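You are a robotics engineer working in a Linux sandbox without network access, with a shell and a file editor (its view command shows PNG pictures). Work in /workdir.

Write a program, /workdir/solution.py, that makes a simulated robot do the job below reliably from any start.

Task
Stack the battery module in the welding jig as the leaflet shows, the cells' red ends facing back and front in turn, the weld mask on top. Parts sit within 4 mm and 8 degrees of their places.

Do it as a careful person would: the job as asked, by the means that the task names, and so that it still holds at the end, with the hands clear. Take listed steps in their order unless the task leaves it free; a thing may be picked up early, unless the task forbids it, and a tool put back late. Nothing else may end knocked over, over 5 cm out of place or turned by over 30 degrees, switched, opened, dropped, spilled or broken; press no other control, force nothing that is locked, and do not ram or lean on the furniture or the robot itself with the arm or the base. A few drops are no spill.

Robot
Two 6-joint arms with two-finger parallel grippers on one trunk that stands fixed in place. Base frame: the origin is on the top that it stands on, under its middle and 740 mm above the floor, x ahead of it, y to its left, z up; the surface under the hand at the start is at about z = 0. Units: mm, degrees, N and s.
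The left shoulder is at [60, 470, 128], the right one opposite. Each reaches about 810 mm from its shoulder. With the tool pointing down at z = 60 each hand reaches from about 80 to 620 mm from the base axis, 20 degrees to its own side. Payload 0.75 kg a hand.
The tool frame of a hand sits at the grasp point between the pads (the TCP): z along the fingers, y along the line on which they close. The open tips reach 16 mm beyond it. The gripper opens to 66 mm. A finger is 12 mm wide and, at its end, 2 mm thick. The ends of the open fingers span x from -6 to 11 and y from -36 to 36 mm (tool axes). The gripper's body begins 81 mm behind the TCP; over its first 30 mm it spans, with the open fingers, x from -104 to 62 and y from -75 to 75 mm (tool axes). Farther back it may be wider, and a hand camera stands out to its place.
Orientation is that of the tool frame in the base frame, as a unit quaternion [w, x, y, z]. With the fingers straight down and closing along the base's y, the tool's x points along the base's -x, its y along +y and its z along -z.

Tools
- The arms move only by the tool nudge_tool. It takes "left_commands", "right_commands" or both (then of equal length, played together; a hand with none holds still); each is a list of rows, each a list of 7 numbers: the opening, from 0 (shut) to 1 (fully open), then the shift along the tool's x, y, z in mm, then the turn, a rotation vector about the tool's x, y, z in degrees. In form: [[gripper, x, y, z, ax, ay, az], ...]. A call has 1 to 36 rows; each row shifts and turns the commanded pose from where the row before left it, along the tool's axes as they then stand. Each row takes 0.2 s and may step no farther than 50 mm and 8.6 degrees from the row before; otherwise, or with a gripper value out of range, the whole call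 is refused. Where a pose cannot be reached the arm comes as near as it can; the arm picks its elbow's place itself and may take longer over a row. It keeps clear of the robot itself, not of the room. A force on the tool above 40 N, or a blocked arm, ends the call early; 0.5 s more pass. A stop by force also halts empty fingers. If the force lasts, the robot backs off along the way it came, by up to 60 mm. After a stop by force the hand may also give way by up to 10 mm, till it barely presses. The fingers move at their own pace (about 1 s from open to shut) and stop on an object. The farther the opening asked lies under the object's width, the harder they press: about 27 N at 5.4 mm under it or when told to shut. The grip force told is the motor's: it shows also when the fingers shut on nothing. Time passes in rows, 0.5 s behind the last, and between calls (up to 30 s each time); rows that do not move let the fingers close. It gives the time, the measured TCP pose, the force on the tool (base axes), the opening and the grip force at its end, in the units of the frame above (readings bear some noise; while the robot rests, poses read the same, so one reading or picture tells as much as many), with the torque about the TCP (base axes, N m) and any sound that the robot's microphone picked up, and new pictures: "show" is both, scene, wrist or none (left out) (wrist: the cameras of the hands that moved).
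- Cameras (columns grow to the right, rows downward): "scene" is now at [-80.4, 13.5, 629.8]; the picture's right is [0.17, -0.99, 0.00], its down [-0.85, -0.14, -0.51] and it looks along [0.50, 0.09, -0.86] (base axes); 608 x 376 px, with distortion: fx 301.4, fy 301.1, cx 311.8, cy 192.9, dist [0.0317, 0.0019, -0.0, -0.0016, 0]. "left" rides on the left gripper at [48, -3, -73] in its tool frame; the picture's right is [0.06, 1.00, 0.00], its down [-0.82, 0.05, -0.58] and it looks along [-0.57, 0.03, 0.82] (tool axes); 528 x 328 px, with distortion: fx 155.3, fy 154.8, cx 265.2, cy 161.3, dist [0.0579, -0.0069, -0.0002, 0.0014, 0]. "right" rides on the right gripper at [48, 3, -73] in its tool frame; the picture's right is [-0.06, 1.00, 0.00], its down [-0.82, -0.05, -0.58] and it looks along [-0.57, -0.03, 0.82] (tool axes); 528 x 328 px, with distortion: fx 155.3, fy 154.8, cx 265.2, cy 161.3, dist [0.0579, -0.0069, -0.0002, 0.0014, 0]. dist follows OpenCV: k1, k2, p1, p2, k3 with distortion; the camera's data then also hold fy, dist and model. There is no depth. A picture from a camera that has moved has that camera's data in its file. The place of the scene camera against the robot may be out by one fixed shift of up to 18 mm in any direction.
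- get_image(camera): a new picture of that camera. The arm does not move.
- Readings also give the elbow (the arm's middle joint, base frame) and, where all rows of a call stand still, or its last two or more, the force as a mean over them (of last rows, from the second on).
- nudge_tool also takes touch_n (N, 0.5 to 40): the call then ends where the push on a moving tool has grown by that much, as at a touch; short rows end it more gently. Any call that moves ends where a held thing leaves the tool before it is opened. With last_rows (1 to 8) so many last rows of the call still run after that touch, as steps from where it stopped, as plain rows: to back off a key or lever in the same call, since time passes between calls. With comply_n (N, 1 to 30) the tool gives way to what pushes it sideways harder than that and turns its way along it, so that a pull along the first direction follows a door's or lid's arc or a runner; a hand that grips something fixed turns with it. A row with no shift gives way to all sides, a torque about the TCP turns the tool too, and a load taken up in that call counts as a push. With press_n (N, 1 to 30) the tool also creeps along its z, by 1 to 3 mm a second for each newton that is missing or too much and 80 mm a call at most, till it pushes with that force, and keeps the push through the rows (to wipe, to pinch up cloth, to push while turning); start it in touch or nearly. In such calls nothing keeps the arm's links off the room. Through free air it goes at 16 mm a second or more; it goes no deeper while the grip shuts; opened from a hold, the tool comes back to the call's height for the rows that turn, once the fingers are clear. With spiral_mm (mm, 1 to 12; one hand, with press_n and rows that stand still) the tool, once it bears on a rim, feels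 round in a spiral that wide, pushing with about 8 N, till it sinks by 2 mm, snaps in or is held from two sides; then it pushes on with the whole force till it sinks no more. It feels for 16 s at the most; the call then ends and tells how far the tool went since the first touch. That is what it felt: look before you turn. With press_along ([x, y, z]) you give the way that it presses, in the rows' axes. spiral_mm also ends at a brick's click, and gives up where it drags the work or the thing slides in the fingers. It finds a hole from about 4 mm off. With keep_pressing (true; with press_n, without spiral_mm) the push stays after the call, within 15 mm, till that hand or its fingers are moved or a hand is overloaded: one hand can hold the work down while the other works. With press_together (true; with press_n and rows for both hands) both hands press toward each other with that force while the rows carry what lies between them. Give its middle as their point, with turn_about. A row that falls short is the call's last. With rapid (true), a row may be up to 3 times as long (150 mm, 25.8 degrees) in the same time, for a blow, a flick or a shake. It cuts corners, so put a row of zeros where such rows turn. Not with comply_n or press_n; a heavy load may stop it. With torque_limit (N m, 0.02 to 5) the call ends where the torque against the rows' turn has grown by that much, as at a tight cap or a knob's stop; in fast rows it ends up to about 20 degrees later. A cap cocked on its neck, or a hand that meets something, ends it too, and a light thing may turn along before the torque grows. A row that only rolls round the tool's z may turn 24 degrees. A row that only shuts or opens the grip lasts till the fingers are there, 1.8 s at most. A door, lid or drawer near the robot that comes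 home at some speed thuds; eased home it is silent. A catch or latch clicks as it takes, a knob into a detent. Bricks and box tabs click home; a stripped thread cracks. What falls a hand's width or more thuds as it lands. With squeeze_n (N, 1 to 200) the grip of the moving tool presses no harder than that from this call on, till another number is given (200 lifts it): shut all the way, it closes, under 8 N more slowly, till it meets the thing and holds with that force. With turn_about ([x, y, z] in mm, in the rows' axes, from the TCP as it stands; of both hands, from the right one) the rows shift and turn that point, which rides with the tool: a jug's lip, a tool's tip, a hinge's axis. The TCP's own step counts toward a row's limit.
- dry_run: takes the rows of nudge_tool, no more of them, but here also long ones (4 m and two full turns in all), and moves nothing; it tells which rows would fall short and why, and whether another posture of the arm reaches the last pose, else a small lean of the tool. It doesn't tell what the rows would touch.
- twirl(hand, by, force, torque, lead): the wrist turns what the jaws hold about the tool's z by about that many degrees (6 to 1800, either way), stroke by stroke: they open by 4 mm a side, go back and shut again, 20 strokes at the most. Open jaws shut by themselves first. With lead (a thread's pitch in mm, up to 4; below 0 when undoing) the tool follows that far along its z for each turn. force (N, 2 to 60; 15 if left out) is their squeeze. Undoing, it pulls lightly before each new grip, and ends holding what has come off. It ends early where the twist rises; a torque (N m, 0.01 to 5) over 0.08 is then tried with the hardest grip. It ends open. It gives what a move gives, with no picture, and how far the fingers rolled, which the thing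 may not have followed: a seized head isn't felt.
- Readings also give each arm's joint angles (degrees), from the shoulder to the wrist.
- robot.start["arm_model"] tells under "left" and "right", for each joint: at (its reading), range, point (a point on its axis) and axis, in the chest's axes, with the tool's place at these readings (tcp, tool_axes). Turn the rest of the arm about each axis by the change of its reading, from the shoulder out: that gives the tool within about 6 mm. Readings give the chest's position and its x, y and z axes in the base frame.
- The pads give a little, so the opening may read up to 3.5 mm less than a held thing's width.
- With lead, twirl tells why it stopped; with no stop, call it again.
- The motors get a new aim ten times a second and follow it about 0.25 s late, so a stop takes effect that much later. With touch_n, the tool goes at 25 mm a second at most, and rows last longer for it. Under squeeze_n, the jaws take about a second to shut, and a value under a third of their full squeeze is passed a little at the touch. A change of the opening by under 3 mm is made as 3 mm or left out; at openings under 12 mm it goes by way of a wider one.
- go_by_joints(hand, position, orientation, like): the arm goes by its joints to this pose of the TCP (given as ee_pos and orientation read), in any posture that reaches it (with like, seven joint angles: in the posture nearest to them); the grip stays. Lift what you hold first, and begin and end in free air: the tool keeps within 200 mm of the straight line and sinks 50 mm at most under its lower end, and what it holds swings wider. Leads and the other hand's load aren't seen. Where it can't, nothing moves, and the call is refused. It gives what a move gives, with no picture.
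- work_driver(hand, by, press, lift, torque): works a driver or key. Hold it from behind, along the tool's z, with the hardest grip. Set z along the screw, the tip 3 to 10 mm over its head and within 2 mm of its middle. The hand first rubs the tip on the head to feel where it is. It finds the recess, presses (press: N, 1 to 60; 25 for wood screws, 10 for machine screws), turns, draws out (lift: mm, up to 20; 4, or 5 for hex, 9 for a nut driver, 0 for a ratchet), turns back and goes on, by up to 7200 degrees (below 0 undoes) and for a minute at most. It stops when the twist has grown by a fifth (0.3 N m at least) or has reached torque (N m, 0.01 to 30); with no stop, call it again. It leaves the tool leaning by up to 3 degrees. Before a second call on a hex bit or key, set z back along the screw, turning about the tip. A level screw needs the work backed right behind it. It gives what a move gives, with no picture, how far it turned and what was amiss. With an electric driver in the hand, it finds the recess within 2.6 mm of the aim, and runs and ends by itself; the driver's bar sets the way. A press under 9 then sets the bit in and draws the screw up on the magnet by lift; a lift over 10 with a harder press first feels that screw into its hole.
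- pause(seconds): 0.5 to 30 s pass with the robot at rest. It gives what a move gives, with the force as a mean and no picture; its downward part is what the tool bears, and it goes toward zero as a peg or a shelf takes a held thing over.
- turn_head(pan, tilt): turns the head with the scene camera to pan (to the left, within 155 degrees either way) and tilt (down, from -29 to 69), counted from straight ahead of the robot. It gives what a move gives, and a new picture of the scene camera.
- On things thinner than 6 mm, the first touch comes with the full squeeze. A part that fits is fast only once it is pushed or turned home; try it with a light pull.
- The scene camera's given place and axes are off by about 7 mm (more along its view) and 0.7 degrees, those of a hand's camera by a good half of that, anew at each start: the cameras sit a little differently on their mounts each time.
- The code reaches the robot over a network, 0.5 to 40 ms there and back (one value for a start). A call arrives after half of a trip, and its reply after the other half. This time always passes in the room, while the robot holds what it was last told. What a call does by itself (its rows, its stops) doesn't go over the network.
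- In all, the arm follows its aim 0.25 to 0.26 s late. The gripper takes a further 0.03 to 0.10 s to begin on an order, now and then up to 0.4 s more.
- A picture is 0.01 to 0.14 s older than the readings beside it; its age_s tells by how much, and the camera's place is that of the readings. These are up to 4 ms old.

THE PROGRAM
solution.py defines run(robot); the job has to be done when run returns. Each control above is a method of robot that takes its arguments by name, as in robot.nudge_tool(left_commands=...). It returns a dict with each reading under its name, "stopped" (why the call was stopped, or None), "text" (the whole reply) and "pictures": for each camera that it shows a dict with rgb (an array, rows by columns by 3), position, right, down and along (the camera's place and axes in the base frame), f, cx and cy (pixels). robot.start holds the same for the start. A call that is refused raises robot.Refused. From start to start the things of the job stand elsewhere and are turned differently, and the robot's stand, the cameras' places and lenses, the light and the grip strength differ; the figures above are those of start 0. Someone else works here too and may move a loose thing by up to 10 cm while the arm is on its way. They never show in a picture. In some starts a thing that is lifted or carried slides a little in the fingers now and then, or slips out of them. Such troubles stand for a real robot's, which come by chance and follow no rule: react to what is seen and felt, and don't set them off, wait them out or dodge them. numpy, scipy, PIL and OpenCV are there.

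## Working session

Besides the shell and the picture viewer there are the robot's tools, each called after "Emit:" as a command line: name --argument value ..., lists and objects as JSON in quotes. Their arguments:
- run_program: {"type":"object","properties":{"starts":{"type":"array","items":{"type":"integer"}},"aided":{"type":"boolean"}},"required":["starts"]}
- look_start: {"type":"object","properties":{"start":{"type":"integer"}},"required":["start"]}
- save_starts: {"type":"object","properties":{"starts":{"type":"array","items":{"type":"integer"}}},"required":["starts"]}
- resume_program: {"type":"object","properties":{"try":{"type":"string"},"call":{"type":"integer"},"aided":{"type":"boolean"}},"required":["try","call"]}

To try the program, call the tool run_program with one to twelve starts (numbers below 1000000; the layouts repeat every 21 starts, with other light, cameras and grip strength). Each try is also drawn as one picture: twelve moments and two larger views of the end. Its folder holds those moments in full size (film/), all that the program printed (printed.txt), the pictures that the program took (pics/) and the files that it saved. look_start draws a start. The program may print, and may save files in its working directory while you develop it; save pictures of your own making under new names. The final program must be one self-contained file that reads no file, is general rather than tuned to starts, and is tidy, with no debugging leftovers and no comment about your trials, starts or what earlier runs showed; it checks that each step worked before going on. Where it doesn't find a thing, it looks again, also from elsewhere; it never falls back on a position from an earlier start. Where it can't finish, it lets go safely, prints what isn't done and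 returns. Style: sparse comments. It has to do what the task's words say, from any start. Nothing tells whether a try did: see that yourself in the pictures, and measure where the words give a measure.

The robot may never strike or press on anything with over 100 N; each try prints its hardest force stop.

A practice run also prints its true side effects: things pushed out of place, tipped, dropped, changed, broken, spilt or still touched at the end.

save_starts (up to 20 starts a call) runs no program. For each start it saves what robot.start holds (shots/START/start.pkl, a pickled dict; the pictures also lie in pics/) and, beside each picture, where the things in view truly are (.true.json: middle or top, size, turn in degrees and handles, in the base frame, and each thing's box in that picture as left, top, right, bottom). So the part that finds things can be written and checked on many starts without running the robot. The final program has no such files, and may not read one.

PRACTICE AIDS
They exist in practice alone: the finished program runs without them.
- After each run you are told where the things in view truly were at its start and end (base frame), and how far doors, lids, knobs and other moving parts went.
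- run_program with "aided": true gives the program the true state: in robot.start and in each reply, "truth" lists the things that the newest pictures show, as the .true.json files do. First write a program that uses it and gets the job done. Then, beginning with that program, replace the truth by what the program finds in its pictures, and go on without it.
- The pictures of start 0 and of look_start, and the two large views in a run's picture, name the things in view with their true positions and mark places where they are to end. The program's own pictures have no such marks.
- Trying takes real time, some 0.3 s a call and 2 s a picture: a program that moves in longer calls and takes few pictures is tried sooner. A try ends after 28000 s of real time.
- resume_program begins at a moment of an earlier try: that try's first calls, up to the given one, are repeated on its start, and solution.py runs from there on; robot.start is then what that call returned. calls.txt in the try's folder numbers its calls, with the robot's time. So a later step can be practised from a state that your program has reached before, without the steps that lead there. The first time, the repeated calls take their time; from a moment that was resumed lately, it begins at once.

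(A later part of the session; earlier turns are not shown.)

```bash
cd /workdir; cat src/g_world.py src/h_rig.py
```

```text
# ---------------------------------------------------------------- what is where

AREA = (-60, 650, -650, 650)
NOISE = spread([.15, .15, .25, .1, .1, .08])
ROUGH = [8, 8, .5, .2, .2, 4]
LINKS = ('link', 'black link', 'red link')


class Thing:
    """Its pose is kept in the frame of the arm that holds it, else of the base it rests in, else of the robot."""

    def __init__(self, kind, base=None):
        self.kind, self.shape = kind, SHAPES[kind]
        self.holder, self.base, self.place, self.haunts, self.failed = None, base, None, [], []
        self.lost = self.done = False


class World:
    def __init__(self, robot):
        self.belief = Belief()
        self.arms = [Arm(robot, hand, self.belief) for hand in ('left', 'right')]
        self.head = Head(robot, self.belief)
        self.things = []
        self.add('stand', np.eye(4), np.zeros(6))

    def add(self, kind, T=None, sigmas=ROUGH, base=None):
        thing = Thing(kind, base)
        self.things.append(thing)
        self.locate(thing, np.eye(4) if T is None else T, sigmas, base)
        thing.lost = T is None
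        return thing

    def locate(self, thing, T, sigmas, base=None):
        thing.base, thing.lost = base, False
        self.belief.set(thing, T, spread(sigmas))

    def known(self):
        return [t for t in self.things if not t.lost and not (t.base and t.base.lost)]

    def where(self, thing):
        T = self.belief[thing]
        return thing.holder.tool() @ T if thing.holder else self.belief[thing.base] @ T if thing.base else T

    def in_the_way(self, view, thing, T):
        """The other things that may hide a thing at pose T in the camera's frame, in that frame."""
        def extent(shape, pose_):
            X = apply(pose_, shape.corners.reshape(-1, 3))
            return (X[:, :2] / np.maximum(X[:, 2:], 1)).min(0), (X[:, :2] / np.maximum(X[:, 2:], 1)).max(0)
        low, high = extent(thing.shape, T)
        found = []
        for other in self.things:
            if other is not thing and other.holder in (None, view.source) and (other in self.known() or other.base is thing):
                To = T @ self.belief[other] if other.base is thing else inv(view.T) @ self.where(other)
                a, b = extent(other.shape, To)
                if (a < high + .1).all() and (b > low - .1).all():
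                    found.append((other.shape, To))
        return found

    def see(self, view, thing, need=.42, doubt=None, shape=None):
        """Looks for a thing where it is expected, with some added doubt; if it is there, all estimates learn from it."""
        belief, source = self.belief, view.source
        C, terms = (belief[source.mount], [(source.mount, np.eye(6))]) if thing.holder else source.camera(view)
        T = inv(C) @ (belief[thing] if thing.holder else self.where(thing))
        terms = [(key, -adjoint(inv(T)) @ block) for key, block in terms] + [(thing, np.eye(6))]
        H = belief.matrix(terms + ([(thing.base, adjoint(inv(belief[thing])))] if thing.base else []))
        others = () if shape else self.in_the_way(view, thing, T)
        doubt = np.zeros((6, 6)) if doubt is None else doubt
        fit = Fit(view, shape or thing.shape, T, H @ belief.cov @ H.T + doubt + NOISE, others)
        note_fit(view, thing, fit)  #dev
        if fit.score < need or fit.seen < 8:
            return False
        belief.loosen(thing, doubt)
        belief.update(H, fit.prior, untwist(inv(T) @ fit.T), fit.cov)
        view.T = source.camera(view)[0]
        return True

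    def see_fingers(self, view):
        fingers = Thing('stand')
        fingers.holder = view.source
        self.belief.set(fingers, np.eye(4), np.zeros((6, 6)))
        hidden, view.hidden = view.hidden, np.zeros_like(view.hidden)
        found = self.see(view, fingers, .4, shape=finger_shape(view.width))
        view.hidden = hidden
        return found

    def uncovered(self, view, grow=2):
        """Where the picture shows none of the things that are known."""
        cover = np.zeros((view.h, view.w), np.uint8)
        for thing in self.known():
            for box in apply(inv(view.T) @ self.where(thing), thing.shape.corners):
                X = np.concatenate([np.linspace(box[a], box[a | bit], 8) for a in range(8) for bit in (1, 2, 4) if not a & bit])
                X = X[X[:, 2] > 10]
                if len(X) > 2:
                    cv2.fillConvexPoly(cover, cv2.convexHull(np.round(view.project(X)).astype(np.int32)), 1)
        return 1 - np.maximum(cv2.dilate(cover, np.ones((2 * grow + 1,) * 2)), view.hidden).astype(np.float32)

    def marks(self, thing):
        """The coloured marks of a thing; of a holder, with the parts that are still in it."""
        inside = [self.belief[t][:2, 3] for t in self.things if t.base is thing]
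        return [m for m in thing.shape.marks if not thing.shape.holds or m[2] <= thing.shape.top
                or any(abs(m[1] - y) < 16 and abs(m[0] - x) < 45 for x, y in inside)]

    def leads(self, view, thing, area=AREA, count=1):
        """Where on the table the picture suggests a lost thing, with scores."""
        yaws = range(0, thing.shape.period, 15 if thing.kind in LINKS else 4)
        return sweep(view, self.marks(thing), area, yaws, self.uncovered(view), count)

    def confirm(self, view, thing, T):
        """Takes a lost thing as found if a hand's picture shows its edges and colours near pose T."""
        turns = (-24, -12, 0, 12, 24) if thing.kind in LINKS else (0,)
        guesses = [inv(view.T) @ T @ pose(yaw=turn) for turn in turns]
        fit = hunt(view, thing.shape, guesses, spread([4, 4, 1.5, .5, .5, 4]), self.in_the_way(view, thing, guesses[len(turns) // 2]))
        if fit is None:
            return False
        T = flat(view.T @ fit.T, 0)
        note('  confirm', thing.kind, fit.score, fit.seen, likeness(view, self.marks(thing), T), untwist(T))  #dev
        if fit.score < .36 or likeness(view, self.marks(thing), T) < .25:
            return False
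        self.locate(thing, T, [2, 2, .5, .3, .3, 2])
        thing.lost = not self.see(view, thing, .36)
        return not thing.lost


class Room:
    """The boxes that a hand and its load must keep clear of."""

    def __init__(self, world, without=()):
        things = [t for t in world.known() if not t.holder and t not in without]
        frames = np.array([world.where(t) @ pose(box.mean(0)) for t in things for box in t.shape.boxes])
        self.half = np.concatenate([t.shape.boxes[:, 1] - t.shape.boxes[:, 0] for t in things]) / 2
        self.centre, self.axes, self.size = frames[:, :3, 3], frames[:, :3, :3], norm(self.half, 1)

    def clearance(self, T, balls, floor=True):
        X = apply(T, balls[:, :3])
        low, high = X.min(0) - 45, X.max(0) + 45
        near = norm(self.centre - np.clip(self.centre, low, high), 1) < self.size
        gap = (X[:, 2] - balls[:, 3]).min() if floor else 40.0
        if near.any():
            axes = self.axes[near].transpose(2, 0, 1)
            local = (axes @ X.T - (axes * self.centre[near]).sum(2, keepdims=True)).astype(np.float32)
            d = np.abs(local) - self.half[near].T[:, :, None].astype(np.float32)
            gap = min(gap, (np.sqrt((np.maximum(d, 0) ** 2).sum(0)) + np.minimum(d.max(0), 0) - balls[:, 3]).min())
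        return min(gap, 40.0)


def shape_balls(shape, T=np.eye(4)):
    """Points all over a shape at pose T."""
    X = [np.stack(np.meshgrid(*(np.linspace(a, b, int((b - a) / 12) + 2) for a, b in box.T)), -1).reshape(-1, 3) for box in shape.boxes]
    X = apply(T, np.concatenate(X))
    return np.c_[X, np.zeros(len(X))]


def route(arm, goal, room, balls):
    """A short way in joint space from the arm's place to the goal that keeps well clear of everything."""
    error = arm.error(goal)

    def gap(q):
        return room.clearance(arm.chain.fk(q + error), balls)

    nodes, least = [arm.q, goal], min(7, gap(arm.q) - 1.5, gap(goal) - 1.5)
    for q in (arm.q, goal):
        T = arm.tool(q)
        inward = np.r_[arm.shoulder[:2] - T[:2, 3], 0]
        shifts = [(0, 0, z) for z in (40, 90, 150)] + [(x, 0, z) for x in (-90, 90) for z in (10, 70)]
        shifts += [inward / norm(inward) * r + [0, 0, z] for r, z in ((40, 40), (70, 0), (70, 90), (140, 60), (140, 140), (-70, 90))]
        nodes += [n for n in (arm.joints_for(pose(s) @ T, q) for s in shifts) if n is not None]
        nodes.append(np.array([q[0], -5, 74, 0, 111, q[5]]))
    scatter = np.random.default_rng(0).normal(size=(30, 6)) * [12, 12, 16, 0, 12, 0]
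    for more in ((), [*(arm.q + scatter), *(goal + scatter)]):
        nodes += [q for q in more if arm.chain.allows(q) and gap(q) > 25]
        way = shortest(nodes, [arm.chain.fk(q)[:3, 3] for q in nodes], gap, least)
        if way:
            return way
    raise Trouble('there is no clear way')


def shortest(nodes, places, gap, least):
    """The cheapest way from the first node to the second, with a toll on narrow gaps."""
    def length(i, j):
        return max(norm(places[i] - places[j]), 2.5 * np.abs(nodes[i] - nodes[j]).max())

    def toll(i, j):
        n, total = int(length(i, j) / 12) + 1, 0.0
        for k in sorted(range(1, n + 1), key=lambda k: (k * .618) % 1):
            room = gap(nodes[i] + (nodes[j] - nodes[i]) * k / n)
            if room < least:
                return np.inf
            total += max(0, 30 - room) ** 2 / 6
        return total

    queue, came = [(0.0, 0.0, 0, 0, True)], {}
    while queue:
        guess, cost, i, j, checked = heapq.heappop(queue)
        if j in came or guess == np.inf:
            continue
        if not checked:
            extra = toll(i, j)
            heapq.heappush(queue, (guess + extra, cost + extra, i, j, True))
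            continue
        came[j] = i
        if j == 1:
            way = [1]
            while came[way[-1]]:
                way.append(came[way[-1]])
            return [nodes[k] for k in reversed(way)]
        for k in set(range(len(nodes))) - set(came):
            c = cost + length(j, k) + 15
            heapq.heappush(queue, (c + length(k, 1), c, j, k, False))


# ---------------------------------------------------------------- moving about and finding things

class Rig:
    """The robot in its surroundings."""

    def __init__(self, robot):
        self.robot = robot
        self.world = World(robot)
        self.belief, self.arms = self.world.belief, self.world.arms
        self.jig = None

    def balls(self, arm):
        if arm.held:
            return np.r_[hand_balls(arm.width), shape_balls(arm.held.shape, self.belief[arm.held])]
        return hand_balls(max(arm.width, arm.opening))

    def drive(self, arm, T):
        q = arm.joints_for(T)
        if q is None:
            raise Trouble('a pose is out of reach')
        arm.travel(route(arm, q, Room(self.world), self.balls(arm)))

    def park(self, arm):
        if not arm.parked:
            self.drive(arm, pose([330, arm.shoulder[1], 320], rot([0, -10, 0]) @ DOWN))
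            arm.parked = True

    def go(self, arm, T):
        for other in self.arms:
            if other is not arm:
                self.park(other)
        arm.parked = False
        self.drive(arm, T)

    def vantage(self, arm, point, heading, slant, distances, margin=35):
        """A pose in free air from which the hand's camera sees the point, or None."""
        room, balls, turn = Room(self.world), self.balls(arm), rot([0, 0, heading])
        for distance in distances:
            for lean in (slant - 10, slant - 20, slant):
                T = pose(point + turn @ rot([0, -slant, 0]) @ [0, 0, distance], turn @ rot([0, -lean, 0]) @ DOWN)
                T = T @ pose(-MOUNT[arm.hand][:3, 3])
                q = arm.joints_for(T)
                if q is not None and q[2] > 25 and room.clearance(T, balls) > margin:
                    return T

    def overview(self, pan=0.0, tilt=58.0):
        for arm in self.arms:
            self.park(arm)
        view = self.world.head.look(pan, tilt)
        if self.jig:
            self.world.see(view, self.jig, .25)
        return view

    def close_view(self, point, distances):
        """A hand's picture of a point on the table, or None."""
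        around = apply(pose(point), [(x, y, 3) for x in (-20, 20) for y in (-20, 20)])
        ways = []
        for arm in (a for a in self.arms if not a.held):
            way = point[:2] - arm.shoulder[:2]
            for turn in (0, 45, -45, 90, -90, 140, -140):
                for slant in (0, -15, 15, 30, 45):
                    T = self.vantage(arm, point, np.degrees(np.arctan2(way[1], way[0])) + turn, slant, distances, 25)
                    if T is not None:
                        eye = apply(T, MOUNT[arm.hand][:3, 3])
                        hidden = sum(blocked(apply(inv(B), eye), apply(inv(B), around), t.shape.boxes).sum()
                                     for t in self.world.known() for B in [self.world.where(t)])
                        ways.append((norm(eye - point) + 60 * hidden + abs(turn) / 6 + abs(slant) / 2 + norm(way) / 20, arm, T))
                if ways and min(w[0] for w in ways) < distances[0] + 45:
                    break
        if not ways:
            return None
        _, arm, T = min(ways, key=lambda w: w[0])
        self.go(arm, T)
        return arm.look()

    def survey(self):
        world = self.world
        for arm in self.arms:
            world.see_fingers(arm.view(self.robot.start['pictures'][arm.hand]))
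        for pan, tilt in ((0, 58), (10, 50), (-10, 66)):
            view = self.overview(pan, tilt)
            guesses = [inv(view.T) @ pose([x, y, 0]) for x in range(140, 321, 60) for y in range(-120, 121, 60)]
            fit = hunt(view, SHAPES['jig'], guesses, spread([13, 13, 4, .5, .5, 2.5]))
            note('jig', fit.score, fit.seen)  #dev
            if fit and fit.score > .25:
                break
        else:
            raise Trouble('the jig was not found')
        self.jig = world.add('jig', flat(view.T @ fit.T, 0), [15, 15, .3, .05, .05, 3])
        world.see(view, self.jig, .25)
        world.add('leaflet', sweep(view, SHAPES['leaflet'].marks, (350, 650, -350, 350), range(-20, 21, 3))[0][1], np.zeros(6))
        for kind in ('tray', 'rack', 'carrier', 'mask'):
            thing = world.add(kind)
            if thing.shape.holds:
                part, spots, z = thing.shape.holds
                for x, y in spots:
                    world.add(part, pose([x, y, z]), [1.2, 1.2, .5, .7, .7, 1.5], thing)
            score, T = sweep(view, thing.shape.marks, AREA, range(0, thing.shape.period, 4))[0]
            note('sweep', kind, score, untwist(T))  #dev
            if score > .25:
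                world.locate(thing, T, ROUGH)
                world.see(view, thing, .3)
        for kind in ('link',) * 4 + LINKS:
            world.add(kind)
        for arm in self.arms:
            self.calibrate(arm)
        self.search([t for t in world.things if t.lost])

    def calibrate(self, arm):
        """Learns the errors of an arm's joints from views of the jig."""
        side, seen = np.sign(arm.shoulder[1]), 0
        for heading, slant in ((-80, 38), (-140, 28), (-60, 12), (0, 35), (60, 5)):
            point = apply(self.belief[self.jig], [0, side * 50, 50])
            T = self.vantage(arm, point, side * heading, slant, (250, 280, 310))
            if T is not None:
                self.go(arm, T)
                seen += self.world.see(arm.look(), self.jig)
        note('offsets', arm.hand, seen, self.belief[arm.offset], untwist(self.belief[self.jig]))  #dev
        if not seen:
            raise Trouble(f'the {arm.hand} hand does not see the jig')

    def views(self, near):
        """Pictures to search in: of the place `near`, from the head, then from the hands all over the table."""
        if near is not None:
            yield self.close_view(np.r_[near[:2], 0], (240, 280))
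        yield self.overview()
        jig = self.belief[self.jig][:2, 3]
        behind = [self.world.where(t)[:2, 3] * (1 + 130 / norm(self.world.where(t)[:2, 3])) for t in self.world.known() if t.shape.holds]
        for point in [jig + [125, 70], jig + [125, -70], *behind, *((x, y) for y in (-480, -240, 0, 240, 480) for x in (520, 300, 80))]:
            if Room(self.world).clearance(pose([*point, 10]), np.zeros((1, 4)), floor=False) > 0:
                yield self.close_view(np.r_[point, 0], (230, 270, 320))
        yield self.overview(15, 50)
        yield self.overview(-15, 50)

    def search(self, things, near=None):
        """Looks till these things are all known."""
        world, tried = self.world, []
        views = self.views(near)
        while any(t.lost for t in things):
            view = next(views, False)
            if view is False:
                return
            kinds = {t.kind: t for t in things if t.lost and view}
            leads = [(score, kind, T) for kind, t in kinds.items() for score, T in world.leads(view, t, count=7 if kind == 'link' else 2)]
            note('leads', *(f'{k} {s:.2f} {T[:2, 3]}' for s, k, T in leads if s > .1))  #dev
            for score, kind, T in sorted(leads, key=lambda lead: -lead[0]):
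                thing = next((t for t in things if t.lost and t.kind == kind), None)
                taken = [world.where(t)[:2, 3] for t in world.known() if t.kind in LINKS] + [p for k, p in tried if k == kind]
                if thing and score > .22 and all(norm(T[:2, 3] - p) > 25 for p in taken):
                    tried.append((kind, T[:2, 3]))
                    self.inspect(thing, T)

    def inspect(self, thing, T):
        view = self.close_view(T[:3, 3], (150, 180, 210, 250) if thing.kind in LINKS else (240, 280, 320))
        x, y = T[:2, 3]
        leads = self.world.leads(view, thing, (x - 40, x + 40, y - 40, y + 40), 2) if view else ()
        return any(score > .15 and self.world.confirm(view, thing, T) for score, T in leads)
```

```bash
cd /workdir; cat src/i_job.py
```

```text
# ---------------------------------------------------------------- the job

class Place:
    """Where a part is to be put: its pose in the base, and the rims it passes on the way down.

    A rim is its height over the seat and the edges of the part's underside that may be tipped in first."""

    def __init__(self, base, T, rims=()):
        self.base, self.T, self.rims = base, T, rims
        self.height = rims[0][0] if rims else 0


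class Setting:
    """Putting down the part that an arm holds."""

    def __init__(self, job, arm, place, turn):
        self.job, self.world, self.arm, self.thing, self.place = job, job.world, arm, arm.held, place
        self.turn = pose(R=place.T[:3, :3]) @ pose(yaw=turn)

    def seat(self):
        return self.job.seat(self.place) @ pose(R=self.place.T[:3, :3].T)

    def tool(self, height=0, motion=np.eye(4)):
        return self.seat() @ raised(motion, height) @ self.turn @ inv(self.world.belief[self.thing])

    def point(self, edge=(0, 0, 0)):
        return apply(self.world.belief[self.thing] @ inv(self.turn), edge)

    def height(self):
        return (inv(self.seat()) @ self.world.where(self.thing))[2, 3]

    def look(self):
        view = self.arm.look()
        self.job.check_held(self.arm, view)
        if self.place.base:
            self.world.see(view, self.place.base, .35)

    def peck(self, rim, shift):
        """Hovers just over the rim and dips."""
        for _ in range(2):
            ready = self.arm.settle(self.tool(rim + 2.5, pose(shift)), self.point(), across=.55, turn=.7, tries=6)
            if ready:
                break
        note('  peck', ready, self.arm.miss(self.tool(rim + 2.5), self.point()))  #dev
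        self.arm.plunge(self.height() - rim + 6, self.point())

    def tip_in(self, rim, edge):
        """Dips one edge in, slides it against its wall, and rights the part on the way down."""
        edge = np.array(edge, float)
        way = edge / norm(edge)

        def tool(tilt, offset, depth):
            R = rot(np.cross([0, 0, 1], way) * tilt * np.degrees(2 / norm(edge)))
            return self.tool(rim - depth, pose(edge + offset * way, R) @ pose(-edge))

        path = [tool(*step) for step in ((1, -3, -3), (1, -3, 2), (1, 2.5, 2.2), (.6, 2.5, 5), (0, 2, 10), (0, 0, 14))]
        if any(self.arm.joints_for(T, self.arm.q) is None for T in path):
            return self.peck(rim, (0, 0, 0))
        self.arm.move(path[0], 6)
        self.arm.settle(path[0], self.point(edge), across=1.5, height=2, turn=1.5, tries=3)
        self.arm.settle(path[1], self.point(edge), across=1.5, height=.8, turn=1.5, tries=3)
        note('  tipped', self.arm.miss(path[1], self.point(edge)))  #dev
        self.arm.travel(self.arm.line(path[1], path[2]), 3)
        note('  slid', self.arm.miss(path[1], self.point(edge)))  #dev
        self.arm.travel([q for a, b in zip(path[2:], path[3:]) for q in self.arm.line(a, b)], 4, free=False)

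    def enter(self, rim, edges):
        shifts = [(0, 0, 0)] * 3 + [(0, .7, 0), (0, -.7, 0), (.7, 0, 0), (-.7, 0, 0), (0, 1.3, 0), (0, -1.3, 0), (0, 0, 0)]
        for attempt, shift in enumerate(shifts):
            self.arm.move(self.tool(rim + 6), 8)
            self.look()
            if edges and attempt % 3 < 2:
                self.tip_in(rim, edges[attempt % len(edges)])
            else:
                self.peck(rim, shift)
            note('entry', rim, attempt, self.height() - rim, self.arm.miss(self.tool(self.height()), self.point()))  #dev
            if self.height() < rim - 2.5:
                return
        raise Trouble(f'the {self.thing.kind} does not go in')

    def lower(self):
        for rim, edges in self.place.rims:
            self.enter(rim, edges)
        self.arm.move(self.tool(min(self.height(), 4)), 8)
        for shift in ((0, 0, 0), (0, 0, 0), (0, 2, 0), (0, -2, 0), (2, 0, 0), (-2, 0, 0)):
            self.arm.move(self.tool(-3.5, pose(shift)), 4)
            note('seat', self.height(), self.arm.miss(self.tool(), self.point()))  #dev
            if self.height() < 1.2:
                break
            self.arm.move(self.tool(self.height() + 2), 4) if any(shift) else None
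        self.arm.relax()


class Job(Rig):

    # ---- planning

    def seat(self, place):
        return self.belief[place.base] @ place.T if place.base else place.T

    def access(self, arm, tool, rise, width, room):
        """The cost of coming straight down to a pose of the tool."""
        balls, q, cost = hand_balls(width), None, 0.0
        for height in (0, rise / 2, rise):
            q = arm.joints_for(raised(tool, height), q)
            if q is None or q[2] < 20:
                return np.inf
            gap = room.clearance(raised(tool, height), balls, floor=False)
            if gap < 1.5:
                return np.inf
            margin = np.minimum(q - arm.chain.low, arm.chain.high - q).min()
            cost = max(cost, max(0, 42 - q[2]) ** 2 / 60 + max(0, 8 - margin) / 2 + max(0, 5 - gap))
        return cost

    @staticmethod
    def depth(thing, grip):
        """How far the fingertips reach down the thing."""
        return thing.shape.top - apply(grip.T, TIPS)[2]

    def takes(self, thing, start, skew=False):
        """Ways to take a thing at the pose `start`: cost, arm and grip."""
        room = Room(self.world, [thing])
        ways = [(grip.cost + self.access(arm, flat(start) @ grip.approach, self.depth(thing, grip) + 30, grip.gap, room)
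                 + norm(start[:2, 3] - arm.shoulder[:2]) / 100 + 3 * thing.failed.count((arm, grip)), arm, grip)
                for arm in self.arms for grip in thing.shape.grips if bool(grip.skew) == skew]
        return sorted((way for way in ways if way[0] < np.inf), key=lambda way: way[0])

    def plan(self, thing, takes, place):
        """The best of these ways to carry a thing to a place: cost, thing, arm, grip, and the turn of one that has no front."""
        room, best = Room(self.world, [thing]), (np.inf,)
        for cost, arm, grip in takes:
            for turn in range(0, 360, thing.shape.period) if cost < best[0] else ():
                total = cost + self.access(arm, self.seat(place) @ pose(yaw=turn) @ grip.T, place.height + 18, grip.release, room)
                if total < best[0]:
                    best = total, thing, arm, grip, turn
        return best

    def stops(self, thing):
        """Places where one hand may leave a thing for the other, the best first."""
        world = self.world
        if thing.kind == 'plate':
            taken = [self.belief[t][1, 3] for t in world.known() if t.base is self.jig and t is not thing]
            free = sorted((y for y in SLOTS if all(abs(y - other) > 10 for other in taken)), key=lambda y: abs(y + self.belief[self.jig][1, 3]))
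            yield from (Place(self.jig, pose([0, y, FLOOR]), [(WALL_TOP - FLOOR, ())]) for y in free)
            return
        room, balls = Room(world, [thing]), shape_balls(thing.shape)
        spots = [(x, y) for x in range(60, 441, 20) for y in range(-160, 161, 20)]
        spots.sort(key=lambda p: np.hypot(p[0] - 60, abs(p[1]) + 470))
        for margin, stride in ((40, 1), (20, 3)):
            poses = (pose([x, y, 0], yaw=yaw) for x, y in spots[::stride] for yaw in range(0, thing.shape.period, 45))
            yield from itertools.islice((Place(None, T) for T in poses if room.clearance(T, balls, floor=False) >= margin), 80)

    # ---- handling

    def sight(self, arm, thing, doubt):
        view = arm.look()
        if thing.base and not self.world.see(view, thing.base, .35) and thing.base is not self.jig:
            return False
        return self.world.see(view, thing, doubt=spread(doubt))

    def check_held(self, arm, view):
        """Makes sure that the fingers still have their thing, and sees how it sits in them."""
        thing = arm.held
        if arm.width < arm.grip.least:
            raise Trouble(f'the {thing.kind} slipped out')
        pads = inv(self.belief[thing]) @ pose(TIPS - [0, 0, 3])
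        return any(self.world.see(view, thing, need, spread(doubt, pads))
                   for need, doubt in ((.5, [.3, .05, .3, .05, .4, .1]), (.35, [4, .3, 4, .5, 6, .5])))

    def pick(self, arm, thing, grip):
        world, depth = self.world, self.depth(thing, grip)

        def tool(height=0):
            return raised(flat(world.where(thing)) @ grip.approach, height)

        thing.failed.append((arm, grip))
        arm.opening = grip.gap
        self.go(arm, tool(depth + 30))
        if not self.sight(arm, thing, [1.5, 1.5, .3, .1, .1, 1.5]):
            raise Missing(thing)
        arm.move(tool(depth + 8))
        if not self.sight(arm, thing, [.3, .3, .1, 0, 0, .3]):
            raise Missing(thing)
        arm.settle(tool(depth + 5), across=1.2, height=2.5, turn=1.2)
        arm.move(tool(1), 8)
        arm.settle(tool(), across=.9, height=.9, turn=.8)
        note('grip miss', arm.miss(tool(), TIPS))  #dev
        arm.set_opening(0)
        note('width', arm.width)  #dev
        if not grip.least < arm.width < grip.thick + 2 + grip.skew / 4:
            raise Trouble(f'the fingers did not get the {thing.kind}')
        rims = [(thing.base.shape.top - thing.base.shape.holds[2], ())] if thing.base and thing.base.shape.holds else ()
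        thing.haunts = [thing.place or Place(thing.base, flat(self.belief[thing]), rims)]
        pads = pose(TIPS - [0, 0, 3])
        miss = untwist(inv(pads) @ inv(arm.tool()) @ world.where(thing) @ grip.approach @ pads) * [1, 0, 1, 0, 1, 0]
        held = pads @ twist(miss) @ inv(pads) @ inv(grip.T)
        self.belief.set(thing, held, spread([1, .2, .8, .5 + grip.skew / 5, 1.5, .6 + grip.skew / 3], inv(held) @ pads))
        thing.holder, thing.base, arm.held, arm.grip = arm, None, thing, grip
        arm.move(raised(arm.tool(), 35), 8)
        if not self.check_held(arm, arm.look()):
            note('held thing not seen')  #dev

    def put(self, arm, place, turn=0):
        thing, setting = arm.held, Setting(self, arm, place, turn)
        thing.haunts = [place, *thing.haunts[-1:]]
        self.go(arm, setting.tool(place.height + 18))
        setting.look()
        setting.lower()
        arm.set_opening(arm.grip.release)
        thing.holder, arm.held, thing.place, thing.failed = None, None, place, []
        sigmas = [.8, .8, 1.2, .7, .7, 1] if place.base else [2, 2, .5, .2, .2, 2 + arm.grip.skew / 3]
        self.world.locate(thing, place.T @ pose(yaw=turn), sigmas, place.base)
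        arm.move(raised(arm.tool(), self.depth(thing, arm.grip) + 20), 8)
        seen = self.sight(arm, thing, np.zeros(6)) or self.sight(arm, thing, [3, 3, 4, 3, 3, 4])
        note('placed', thing.kind, seen, untwist(inv(place.T @ pose(yaw=turn)) @ self.belief[thing]))  #dev
        if not seen:
            raise Missing(thing)

    def carry(self, plan, place):
        _, thing, arm, grip, turn = plan
        note('carry', thing.kind, arm.hand, plan[0], untwist(place.T), 'lean', tilt_of(grip.T @ pose(R=DOWN)), grip.thick, grip.skew)  #dev
        self.pick(arm, thing, grip)
        self.put(arm, place, turn)

    def sits(self, thing, place):
        miss = untwist(inv(self.seat(place)) @ self.world.where(thing))
        return norm(miss[:3]) < 3 and np.hypot(norm(miss[3:5]), wrap(miss[5], thing.shape.period)) < 5

    def bring(self, things, place):
        """Carries one of the things to the place, or, where no hand can do so well, to a stop on the way."""
        world = self.world
        takes = {t: self.takes(t, world.where(t)) for t in things}
        direct = min((self.plan(t, takes[t], place) for t in things), key=lambda plan: plan[0])
        for thing in sorted(things, key=lambda t: takes[t][0][0] if takes[t] else np.inf) if direct[0] > 14 else ():
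            ways = takes[thing] or self.takes(thing, world.where(thing), skew=True)
            for stop in self.stops(thing) if ways else ():
                first = self.plan(thing, ways, stop)
                if first[0] < min(direct[0], ways[0][0] + 10) and self.plan(thing, self.takes(thing, self.seat(stop)), place)[0] < 13:
                    return self.carry(first, stop)
        if direct[0] == np.inf:
            raise Trouble(f'no hand can bring the {things[0].kind} to its place')
        self.carry(direct, place)

    def set_down(self, arm):
        """Puts what an arm holds back where it came from, or on a free spot."""
        thing, room, tries = arm.held, Room(self.world), 0
        for place in itertools.chain(thing.haunts[-1:], self.stops(thing)):
            for turn in range(0, 360, thing.shape.period):
                if self.access(arm, Setting(self, arm, place, turn).tool(), place.height + 18, arm.grip.release, room) < np.inf:
                    try:
                        return self.put(arm, place, turn)
                    except Trouble:
                        tries += 1
                        if not arm.held or tries > 2:
                            raise
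                        self.back_off(arm)

    def back_off(self, arm):
        """Lifts a hand straight up, till it and its load are clear."""
        arm.relax()
        if arm.held and arm.width < arm.grip.least:
            thing, T = arm.held, self.world.where(arm.held)
            thing.holder = arm.held = thing.place = None
            self.world.locate(thing, T, ROUGH)
            thing.lost = True
        if not arm.held and arm.opening == 0:
            arm.set_opening(min(OPEN, arm.width + 10))
        for _ in range(8):
            T = raised(arm.tool(), 20)
            if Room(self.world).clearance(arm.tool(), self.balls(arm)) > 12 or arm.joints_for(T, arm.q) is None:
                break
            arm.move(T, 8)

    def recover(self, trouble):
        for arm in self.arms:
            if not arm.parked:
                self.back_off(arm)
            if arm.held:
                self.set_down(arm)
        if isinstance(trouble, Missing):
            thing, base = trouble.thing, trouble.thing.base
            if base and base.shape.holds:
                view = self.close_view(self.world.where(base)[:3, 3], (240, 280, 320))
                if not (view and self.world.see(view, base, doubt=spread([3, 3, 0, 0, 0, 2]))):
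                    thing = base
            if base and thing is not base:
                thing.haunts.insert(0, thing.place or Place(base, self.belief[thing]))
            thing.lost = True

    def refind(self, thing):
        """Looks for a lost thing in the places where it may have settled, then everywhere."""
        world, last = self.world, self.world.where(thing)[:3, 3]
        for place in (p for p in thing.haunts if p.base and norm(self.seat(p)[:2, 3] - last[:2]) < 60):
            view = self.close_view(apply(self.seat(place), [0, 0, thing.shape.top]), (150, 180, 210, 250))
            if view:
                world.see(view, place.base, .35)
                world.locate(thing, place.T, [3, 3, 3, 2, 2, 3], place.base)
                thing.lost, thing.place = not world.see(view, thing), place
                if not thing.lost:
                    return
        thing.haunts, thing.place = [], None
        self.search([thing], last if last.any() else None)

    def fill(self, kind, place):
        world, failures = self.world, 0
        for _ in range(14):
            try:
                wanted = [t for t in world.things if t.kind == kind and not t.done]
                for thing in world.things:
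                    if thing.lost and (thing.shape.holds and any(t.base is thing for t in wanted) or thing in wanted and thing.haunts):
                        self.refind(thing)
                if not any(t in world.known() for t in wanted):
                    self.refind(wanted[0])
                things = [t for t in wanted if t in world.known()]
                if not things:
                    raise Trouble(f'no {kind} was found')
                there = [t for t in things if t.place is place]
                if there and self.sits(there[0], place):
                    there[0].done = True
                    return
                self.bring(there or things, place)
            except Trouble as trouble:
                note('TROUBLE', trouble)  #dev
                failures += 1
                self.recover(trouble)
                if failures > 5:
                    raise
        raise Trouble(f'the {kind} does not sit right')

    def steps(self):
        def at(x, y, z, rims, yaw=0):
            return Place(self.jig, pose([x, y, z], yaw=yaw), rims)

        def cell(k):
            top = (108, [(0, np.sign(BAYS[k]) * 14, 0)]) if k in (0, 5) else (102, [(0, 14, 0), (0, -14, 0)])
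            return at(0, BAYS[k], FLOOR, [top, (WALL_TOP - FLOOR, [(28, 0, 0), (-28, 0, 0)])], 180 * (k % 2))

        def link(x, y):
            return at(x, y, POST_TOP + 4, [(8, ())])

        side = np.sign(self.belief[next(t for t in self.world.things if t.kind == 'rack')][1, 3])
        return [*(('plate', at(0, y, FLOOR, [(WALL_TOP - FLOOR, ())])) for y in SLOTS * -side),
                *(('cell', cell(k)) for k in (0, 2, 4, 1, 3, 5)),
                ('carrier', at(0, 0, POST_TOP, [(PIN_TOP - POST_TOP, ())])),
                *(('link', link(STUD_X, y)) for y in SLOTS[::2]),
                *(('link', link(-STUD_X, y)) for y in SLOTS[1::2]),
                ('black link', link(-STUD_X, 3 * PITCH)), ('red link', link(-STUD_X, -3 * PITCH)),
                ('mask', at(0, 0, POST_TOP + 6, [(17.6, ())]))]

    def work(self):
        self.survey()
        self.todo = self.steps()
        self.finish()

    def finish(self):
        while self.todo:
            checkpoint(self)  #dev
            self.fill(*self.todo[0])
            self.todo.pop(0)
        for arm in self.arms:
            self.park(arm)


def run(robot):
    Job(robot).work()
```

```bash
cd /workdir; cat build.py dev/hook.py dev/tools.py dev/sf.py dev/n.sh dev/ed.py dev/util.py; cat dev/g_parts.py
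```

```text
import sys,glob
src=''.join(open(f).read() for f in sorted(glob.glob('/workdir/src/*.py')))
if 'final' in sys.argv:
    src=''.join(l for l in src.splitlines(True) if not l.rstrip().endswith('#dev'))
else:
    src+='\n\n'+open('/workdir/dev/hook.py').read()+'\nreal_run=run\n'
    for f in sys.argv[1:]: src+=open(f).read()
    src+='\ndef run(robot): dev_run(robot, real_run)\n'
open('/workdir/solution.py','w').write(src)
compile(src,'solution.py','exec');print(len(src.splitlines()),'lines')
import pickle, time, traceback, os
np.set_printoptions(precision=1, suppress=True, linewidth=200)
CALLS, NOTES, FITS, ARMS = [], [], [], []
def note(*a):
    s = f'{len(CALLS)} ' + ' '.join(f'{x:.2f}' if isinstance(x, (float, np.floating)) else str(x) for x in a)
    NOTES.append(s)
def note_fit(view, thing, fit):
    d = untwist(inv(fit.guess) @ fit.T)
    r = dict(call=view.call, cam=getattr(view.source, 'hand', 'scene'), kind=thing.kind, held=bool(thing.holder), score=fit.score, seen=fit.seen, T=fit.T, guess=fit.guess,
             prior=fit.prior, cov=fit.cov, C=view.T.copy(), width=getattr(view, 'width', 0), others=[(next(k for k, v in SHAPES.items() if v is s), T) for s, T in fit.others],
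             hidden=np.packbits(view.hidden))
    if hasattr(fit, 'edges'): r.update(uv=fit.edges.uv.astype('float32'), offset=fit.offset.astype('float32'))
    FITS.append(r)
    note('  fit', len(FITS) - 1, thing.kind, 'held' if thing.holder else '', fit.score, int(fit.seen), d, 'chi', float(np.sqrt(d @ np.linalg.solve(fit.prior, d))))
def note_arm(arm):
    ARMS.append(dict(call=len(CALLS), hand=arm.hand, q=arm.q.copy(), command=np.array(arm.command), side=arm.side.copy(), band=arm.band.copy(), tool=arm.tool()))
import io
class Saver(pickle.Pickler):
    def persistent_id(self, o):
        if isinstance(o, type) and globals().get(o.__name__) is o: return ('cls', o.__name__)
        if isinstance(o, Shape): return ('shape', next(k for k, v in SHAPES.items() if v is o))
        if isinstance(o, Recorder) or type(o).__name__ == 'Fake': return ('robot', 0)
def checkpoint(job):
    f = io.BytesIO(); Saver(f).dump(job); STATES[len(CALLS)] = f.getvalue(); note('checkpoint', len(job.todo))
def restore(data, robot):
    class Loader(pickle.Unpickler):
        def persistent_load(self, p): return globals()[p[1]] if p[0] == 'cls' else SHAPES[p[1]] if p[0] == 'shape' else robot
    return Loader(io.BytesIO(data)).load()
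STATES = {}
class Recorder:
    def __init__(self, robot):
        self.inner, self.start, self.Refused = robot, robot.start, robot.Refused
    def __getattr__(self, name):
        f = getattr(self.inner, name)
        def call(**k):
            r = f(**k)
            d = {a: b for a, b in r.items() if a not in ('pictures',)}
            d['pictures'] = {c: {a: b for a, b in p.items() if a != 'rgb'} for c, p in r.get('pictures', {}).items()}
            CALLS.append((name, k, d))
            if r['stopped']: note('STOPPED', r['stopped'])
            return r
        return call
def dev_run(robot, main):
    t = time.time(); c = time.process_time()
    try:
        main(Recorder(robot))
    except Exception:
        note(traceback.format_exc()); print(traceback.format_exc()[-120:])
    print('calls', len(CALLS), 'wall', int(time.time() - t), 'cpu', int(time.process_time() - c))
    open('notes.txt', 'w').write('\n'.join(NOTES) + '\n')
    start = dict(robot.start); start['pictures'] = {c: {a: b for a, b in p.items() if a != 'rgb'} for c, p in start.get('pictures', {}).items()}
    pickle.dump(dict(calls=CALLS, fits=FITS, arms=ARMS, start=start, states=STATES), open('log.pkl', 'wb'))
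def draw(view,fits,s=3,crop=None,guess=False):
    im=np.clip(view.rgb,0,255).astype('uint8').copy()
    im[view.hidden>0]=im[view.hidden>0]//2+np.array([0,50,0],'uint8')
    im=cv2.resize(im,None,fx=s,fy=s,interpolation=cv2.INTER_CUBIC)
    for f in fits:
        if guess:
            for u in Edges(view,f.shape,f.guess,f.others).uv: cv2.circle(im,tuple(np.round((u+.5)*s-.5).astype(int).tolist()),0,(0,255,255),-1)
        if not hasattr(f,'edges'): continue
        for u,r in zip(f.edges.uv,f.offset):
            c=(255,0,0) if np.isnan(r) else (0,200,0) if abs(r)<.5 else (255,0,255)
            cv2.circle(im,tuple(np.round((u+.5)*s-.5).astype(int).tolist()),1,c,-1)
    if crop: im=im[int(crop[1]*s):int((crop[1]+crop[3])*s),int(crop[0]*s):int((crop[0]+crop[2])*s)]
    return im
def geomfit(build,g,free,items,iters=4,verbose=True,reach=2.5):
    """items: list of [view,T,prior,others]; joint refinement of geometry parameters and poses (priors stay at the first T)"""
    counts=[];orig=Shape.count
    def rec(self,n): c=orig(self,n);counts.append(c);return c
    g=dict(g);T0=[it[1] for it in items]
    for it in range(iters):
        counts.clear();Shape.count=rec;S=build(g);dS=[]
        for k in free:
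            c=iter(counts);Shape.count=lambda self,n:next(c)
            dS.append(build({**g,k:g[k]+.01}))
        Shape.count=orig
        H=np.eye(len(free))*.02;b=np.zeros(len(free));fits=[]
        for item,Tp in zip(items,T0):
            v,T,prior,others=item[:4]
            f=Fit(v,S,Tp,prior,others,wide=True);fits.append(f)
            if f.score<.15: continue
            item[1]=f.T;e=Edges(v,S,f.T,others);d,sure=e.match(np.full(len(e.uv),reach if it<iters-2 else 1.5))
            Jg=[]
            for s2 in dS:
                dX=(s2.point-S.point)[e.idx]/.01;dr=(s2.radius-S.radius)[e.idx]/.01
                rad=S.radius[e.idx];dX=dX+(e.X-S.point[e.idx])*(dr/np.where(rad==0,1,rad))[:,None]
                Jg.append((e.J[:,:3]*dX).sum(1))
            Jg=np.array(Jg).T;w=e.weight*sure/(1+(d/.6)**2);w*=min(1,150/w.sum())/.49
            info=np.linalg.inv(prior+1e-8*np.eye(6));x0=untwist(inv(Tp)@f.T)
            A=e.J.T@(e.J*w[:,None])+info;B=e.J.T@(Jg*w[:,None])
            H+=Jg.T@(Jg*w[:,None])-B.T@np.linalg.solve(A,B);b+=Jg.T@(w*d)-B.T@np.linalg.solve(A,e.J.T@(w*d)-info@x0)
        x=np.linalg.solve(H,b);sd=np.sqrt(np.diag(np.linalg.inv(H)))
        for k,dx in zip(free,x): g[k]+=dx
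        if verbose and it in(0,iters-1): print(' '.join(f'{k}={g[k]:.2f}({s:.2f})' for k,s in zip(free,sd)));print('  scores',np.array([f.score for f in fits]))
    return g,fits
def views():
    out={}
    for k,d in pickle.load(open('/workdir/dev/views.pkl','rb')).items():
        v=View.__new__(View);v.__dict__=d;out[k]=v
    return out
def ortho(v,T,z,w,h,s):
    """top-down resampling about frame T at height z; image right=-y, up=+x"""
    a,b=np.meshgrid(-(np.arange(w*s)/s-w/2),-(np.arange(h*s)/s-h/2));X=apply(T,np.stack([b,a,a*0+z],-1))
    im=np.clip(cv2.remap(v.rgb,v.pixels(X).astype('float32'),None,cv2.INTER_CUBIC),0,255).astype('uint8')
    for y in range(-(w//20)*10,w//2,10): cv2.line(im,(int((w/2-y)*s),0),(int((w/2-y)*s),10 if y%50 else 20),(255,0,255),1)
    for x in range(-(h//20)*10,h//2,10): cv2.line(im,(0,int((h/2-x)*s)),(10 if x%50 else 20,int((h/2-x)*s)),(255,0,255),1)
    return im
def tri(*obs):
    A=np.zeros((3,3));b=np.zeros(3)
    for v,uv in obs:
        d=v.rays(uv)[0];d/=norm(d);P=np.eye(3)-np.outer(d,d);A+=P;b+=P@v.T[:3,3]
    return np.linalg.solve(A,b)
def showfits(run,ids,s=2,crop=None,cols=2):
    L=load(run);ims=[];lab=[]
    for i in ids:
        f=L['fits'][i];fn=[picfile(run,L,f['call'],f['cam'])]
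        im=cv2.resize(cv2.imread(fn[0])[:,:,::-1],None,fx=s,fy=s,interpolation=cv2.INTER_CUBIC)
        if 'uv' in f:
            for u,r in zip(f['uv'],f['offset']):
                c=(255,0,0) if np.isnan(r) else (0,220,0) if abs(r)<.5 else (255,0,255)
                cv2.circle(im,tuple(np.round((u+.5)*s-.5).astype(int).tolist()),1,c,-1)
        if crop: im=im[int(crop[1]*s):int((crop[1]+crop[3])*s),int(crop[0]*s):int((crop[0]+crop[2])*s)]
        ims.append(im);lab.append(f"{i} call {f['call']} {f['kind']} {f['score']:.2f}")
    montage(ims,min(cols,len(ims)),labels=lab)
def picfile(run,L,call,cam):
    if call==0: return f'/workdir/runs/{run}/pics/000_{cam}.png'
    n=sum(cam in c[2]['pictures'] for c in L['calls'][:call])
    fs=sorted(glob.glob(f'/workdir/runs/{run}/pics/*_{cam}.png'),key=lambda f:int(f.split('/')[-1].split('_')[0]))
    total=sum(cam in c[2]['pictures'] for c in L['calls'])
    return fs[len(fs)-total+n-1]
def getview(run,L,call,cam):
    c=dict((L['calls'][call-1][2] if call else L['start'])['pictures'][cam]);c['rgb']=cv2.imread(picfile(run,L,call,cam))[:,:,::-1]
    v=View(c);fs=[f for f in L['fits'] if f['call']==call and f['cam']==cam]
    if fs: v.T=fs[-1]['C'];v.hidden=np.unpackbits(fs[-1]['hidden'])[:v.h*v.w].reshape(v.h,v.w)
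    return v
from core import *
a=sys.argv[1:];k=dict(x.split('=') for x in a if '=' in x)
showfits(a[0],[int(x) for x in a[1:] if '=' not in x],**{n:eval(v) for n,v in k.items()})
# n.sh run from to [exclude-regex]
awk -v a=${2:-0} -v b=${3:-99999} '$1+0>=a && $1+0<=b && $1 ~ /^[0-9]+$/' /workdir/runs/$1/notes.txt | grep -vE "${4:- try |  fit }" | sed -E 's/  +/ /g; s/\[ /[/g; s/ \]/]/g' | cut -c1-${W:-130}
def sub(f,a,b,n=1):
    f='/workdir/src/'+f if '/' not in f else f
    s=open(f).read(); assert a in s,(f,a); open(f,'w').write(s.replace(a,b) if n==0 else s.replace(a,b,n))
def cut(f,a,b,new=''):
    f='/workdir/src/'+f if '/' not in f else f
    s=open(f).read(); i=s.index(a); j=s.index(b,i) if b else len(s); open(f,'w').write(s[:i]+new+s[j:])
import numpy as np, cv2, json, pickle
def K(p): return np.array([[p['f'],0,p['cx']],[0,p.get('fy',p['f']),p['cy']],[0,0,1.]])
def Rc(p): return np.array([p['right'],p['down'],p['along']],float).T
def ray(p,uv):
    uv=np.array(uv,float).reshape(-1,1,2)
    n=cv2.undistortPointsIter(uv,K(p),np.array(p['dist'],float),None,None,(3,50,1e-9)).reshape(-1,2)
    return np.c_[n,np.ones(len(n))]@Rc(p).T
def onz(p,uv,z=0):
    d=ray(p,uv);o=np.array(p['position'],float)
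    return o+d*((z-o[2])/d[:,2])[:,None]
def proj(p,X):
    X=(np.array(X,float).reshape(-1,3)-np.array(p['position']))@Rc(p)
    return cv2.projectPoints(X,np.zeros(3),np.zeros(3),K(p),np.array(p['dist'],float))[0].reshape(-1,2)
def start(i): return pickle.load(open(f'/workdir/shots/{i}/start.pkl','rb'))
def load(run): return pickle.load(open(f'/workdir/runs/{run}/log.pkl','rb'))
def pics(run): return {l['tag'][4:]:list(l['d']['pictures'].values())[0] for l in load(run) if l['tag'].startswith('pic_')}
def montage(ims,cols,out='/workdir/pics/a.png',labels=None,s=1):
    v=[]
    for i,im in enumerate(ims):
        im=np.ascontiguousarray(im[:,:,::-1])
        if s!=1: im=cv2.resize(im,None,fx=s,fy=s,interpolation=cv2.INTER_CUBIC if s>1 else cv2.INTER_AREA)
        if labels: cv2.putText(im,str(labels[i]),(5,im.shape[0]-8),0,.55,(0,255,255),1)
        v.append(im)
    while len(v)%cols: v.append(v[0]*0)
    cv2.imwrite(out,np.vstack([np.hstack(v[j:j+cols]) for j in range(0,len(v),cols)]))
def zoom(im,x,y,w,h,s,grid=20):
    c=cv2.resize(im[y:y+h,x:x+w],None,fx=s,fy=s,interpolation=cv2.INTER_CUBIC)
    for gx in range((x//grid+1)*grid,x+w,grid):
        X=int((gx-x+.5)*s);cv2.line(c,(X,0),(X,8),(255,0,255),1);cv2.putText(c,str(gx),(X-12,20),0,.4,(255,0,255),1)
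    for gy in range((y//grid+1)*grid,y+h,grid):
        Y=int((gy-y+.5)*s);cv2.line(c,(0,Y),(8,Y),(255,0,255),1);cv2.putText(c,str(gy),(10,Y+4),0,.4,(255,0,255),1)
    return c
def plot(series,title='',w=260,h=220):
    im=np.full((h,w,3),255,'uint8');X=np.concatenate([s[0] for s in series]);Y=np.concatenate([s[1] for s in series])
    x0,x1,y0,y1=X.min(),X.max()+1e-6,Y.min(),Y.max()+1e-6
    for (x,y),c in zip(series,[(255,0,0),(0,0,255),(0,150,0),(200,0,200),(0,150,150),(90,90,90)]):
        P=np.c_[40+(np.array(x)-x0)/(x1-x0)*(w-50),h-20-(np.array(y)-y0)/(y1-y0)*(h-40)].astype(np.int32)
        cv2.polylines(im,[P],False,c,1,cv2.LINE_AA)
        for p in P: cv2.circle(im,tuple(p.tolist()),2,c,-1)
    for t,p in ((f'{y1:.2f}',(0,24)),(f'{y0:.2f}',(0,h-20)),(f'{x0:.2f}',(30,h-4)),(f'{x1:.2f}',(w-45,h-4)),(title,(50,12))): cv2.putText(im,t,p,0,.4,(0,0,0),1)
    return im
from core import *
V=views();SP=32.3
def mask(g):
    globals().update(g);s=Shape()
    s.solid(-W,W,-L,L,Z-4,Z);s.rect(-W,W,-L,L,Z,WARM,step=5)
    for e in(-1,1):
        s.ring(0,e*PY,Z,PR,WARM,True,10)
        for k in np.arange(-2.5,3): s.ring(e*HX,k*HP,Z,HR,WARM,True,10)
    s.block(-GW,GW,-GL,GL,Z,GZ,DARK,bevel=2)
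    return s.done()
def carrier(g):
    globals().update(g);s=Shape()
    s.solid(-W,W,-L,L,0,Z);s.rect(-W,W,-L,L,Z,WARM,step=5)
    for e in(-1,1):
        s.ring(0,e*PY,Z,PR,WARM,True,10)
        s.ring(-SX,e*SY,SZ,SR,WARM,True,12)
        s.rod(-SX,e*SY,SZ+2,11,TR)
        for k in np.arange(-2.5,3): s.ring(e*HX,k*HP,Z,HR,WARM,True,14)
        s.block(B0,B1,e*B2,e*B3,Z,BZ,DARK if e>0 else RED)
    s.block(-GW,GW,-GL,GL,Z,GZ,step=6)
    for k in range(-2,3):
        e=1 if k%2 else -1
        s.block(e*GW,e*RX,k*HP-RW,k*HP+RW,Z,RZ)
    return s.done()
def link(g,col=ANY,knob=ANY):
    globals().update(g);s=Shape(1.5)
    s.solid(-W,W,-L,L,0,Z);s.rect(-W,W,-L,L,Z,col,trim=1)
    for e in(-1,1): s.ring(0,e*HY,Z,HR,col,True,14)
    s.block(-KW,KW,-KL,KL,Z,KZ,knob,trim=1,bevel=.5)
    return s.done()
def cell(g):
    globals().update(g);s=Shape()
    s.block(-L,L,-W,W,0,H,BLUE,bevel=1.0,step=4)
    for e in(-1,1):
        s.ring(e*DX,0,DZ,DR,BRIGHT,n=18);s.rod(e*DX,0,DZ+2,DZ+8,TR);s.solid(e*DX-2.2,e*DX+2.2,-2.2,2.2,H,119)
    s.ring(0,0,VZ,VR,BRIGHT,n=10)
    s.line((RX,-W+2,H),(RX,W-2,H),(-1,0,0),RED)
    return s.done()
def run(build,g,T,names,fix=(),sig=(5,5,.01,.01,.01,3),others=lambda v:(),iters=5):
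    items=[]
    for rep in range(2):
        S=build(g)
        if not rep:
            f=Fit(V[names[0]],S,inv(V[names[0]].T)@T,spread(sig),others(V[names[0]]));T=V[names[0]].T@f.T
        else: T=flat(np.mean([it[0].T@it[1] for it in items],0),T[2,3])
        items=[[V[k],inv(V[k].T)@T,spread([1,1,.5,.25,.25,.5]),others(V[k])] for k in names]
        g,fits=geomfit(build,g,[k for k in g if k not in fix],items,iters,verbose=False)
    print({k:round(float(v),2) for k,v in g.items()},np.array([f.score for f in fits]),untwist(T))
    out=[]
    for f in fits:
        c=f.edges.uv.mean(0) if hasattr(f,'edges') else (264,100);s=2 if np.ptp(f.edges.uv,axis=0).max()>120 else 4
        w,h=800//s,380//s;out.append(draw(f.view,[f],s,(int(np.clip(c[0]-w/2,0,528-w)),int(np.clip(c[1]-h/2,0,328-h)),w,h)))
    return out
ims=[]
ims+=run(mask,dict(W=29.5,L=127,Z=22.5,PY=113,PR=4.7,HX=18,HP=32.3,HR=4.3,GW=6,GL=27,GZ=48),pose([234.3,425.5,0],yaw=-10.7),['lmask0','lmask1','lmask2','lterm0','lpost'])[:2]
ims+=run(carrier,dict(W=30,L=124,Z=3,PY=113,PR=4.7,HX=18,HP=32.3,HR=8.5,GW=5,GL=103,GZ=13,SX=18,SY=113,SZ=5,SR=7.5,TR=3,B0=9,B1=28,B2=104,B3=122,BZ=6,RX=29,RW=1,RZ=9),pose([185.3,-301.2,0],yaw=79.8),['rcar0','rcar1','rcar2','rcar3','rcar4','rcar5'])[1:5:3]
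ims+=run(link,dict(W=7.5,L=24,Z=2,HY=16.15,HR=4.3,KW=7,KL=4.5,KZ=15),pose([79.7,-164.6,0],yaw=-32.3),['rlink0','rlink1','rlink2'],sig=(2,2,.01,.01,.01,3))[1:]
ims+=run(lambda g:link(g,WARM,DARK),dict(W=7.5,L=24,Z=2,HY=16.15,HR=4.3,KW=7,KL=4.5,KZ=15),pose([131.3,357.8,0],yaw=-10.4),['lterm0','lterm1','lcell1'],sig=(2,2,.01,.01,.01,3))[:2]
ims+=run(cell,dict(L=28,W=14,H=106,DX=18,DZ=108,DR=7.5,TR=2.8,VZ=106,VR=4,RX=10),pose([368,395,5],yaw=3),['lcell0','lcell1','lcell2','lcell3'],sig=(6,6,.01,.01,.01,2))[:2]
montage(ims,2)
```

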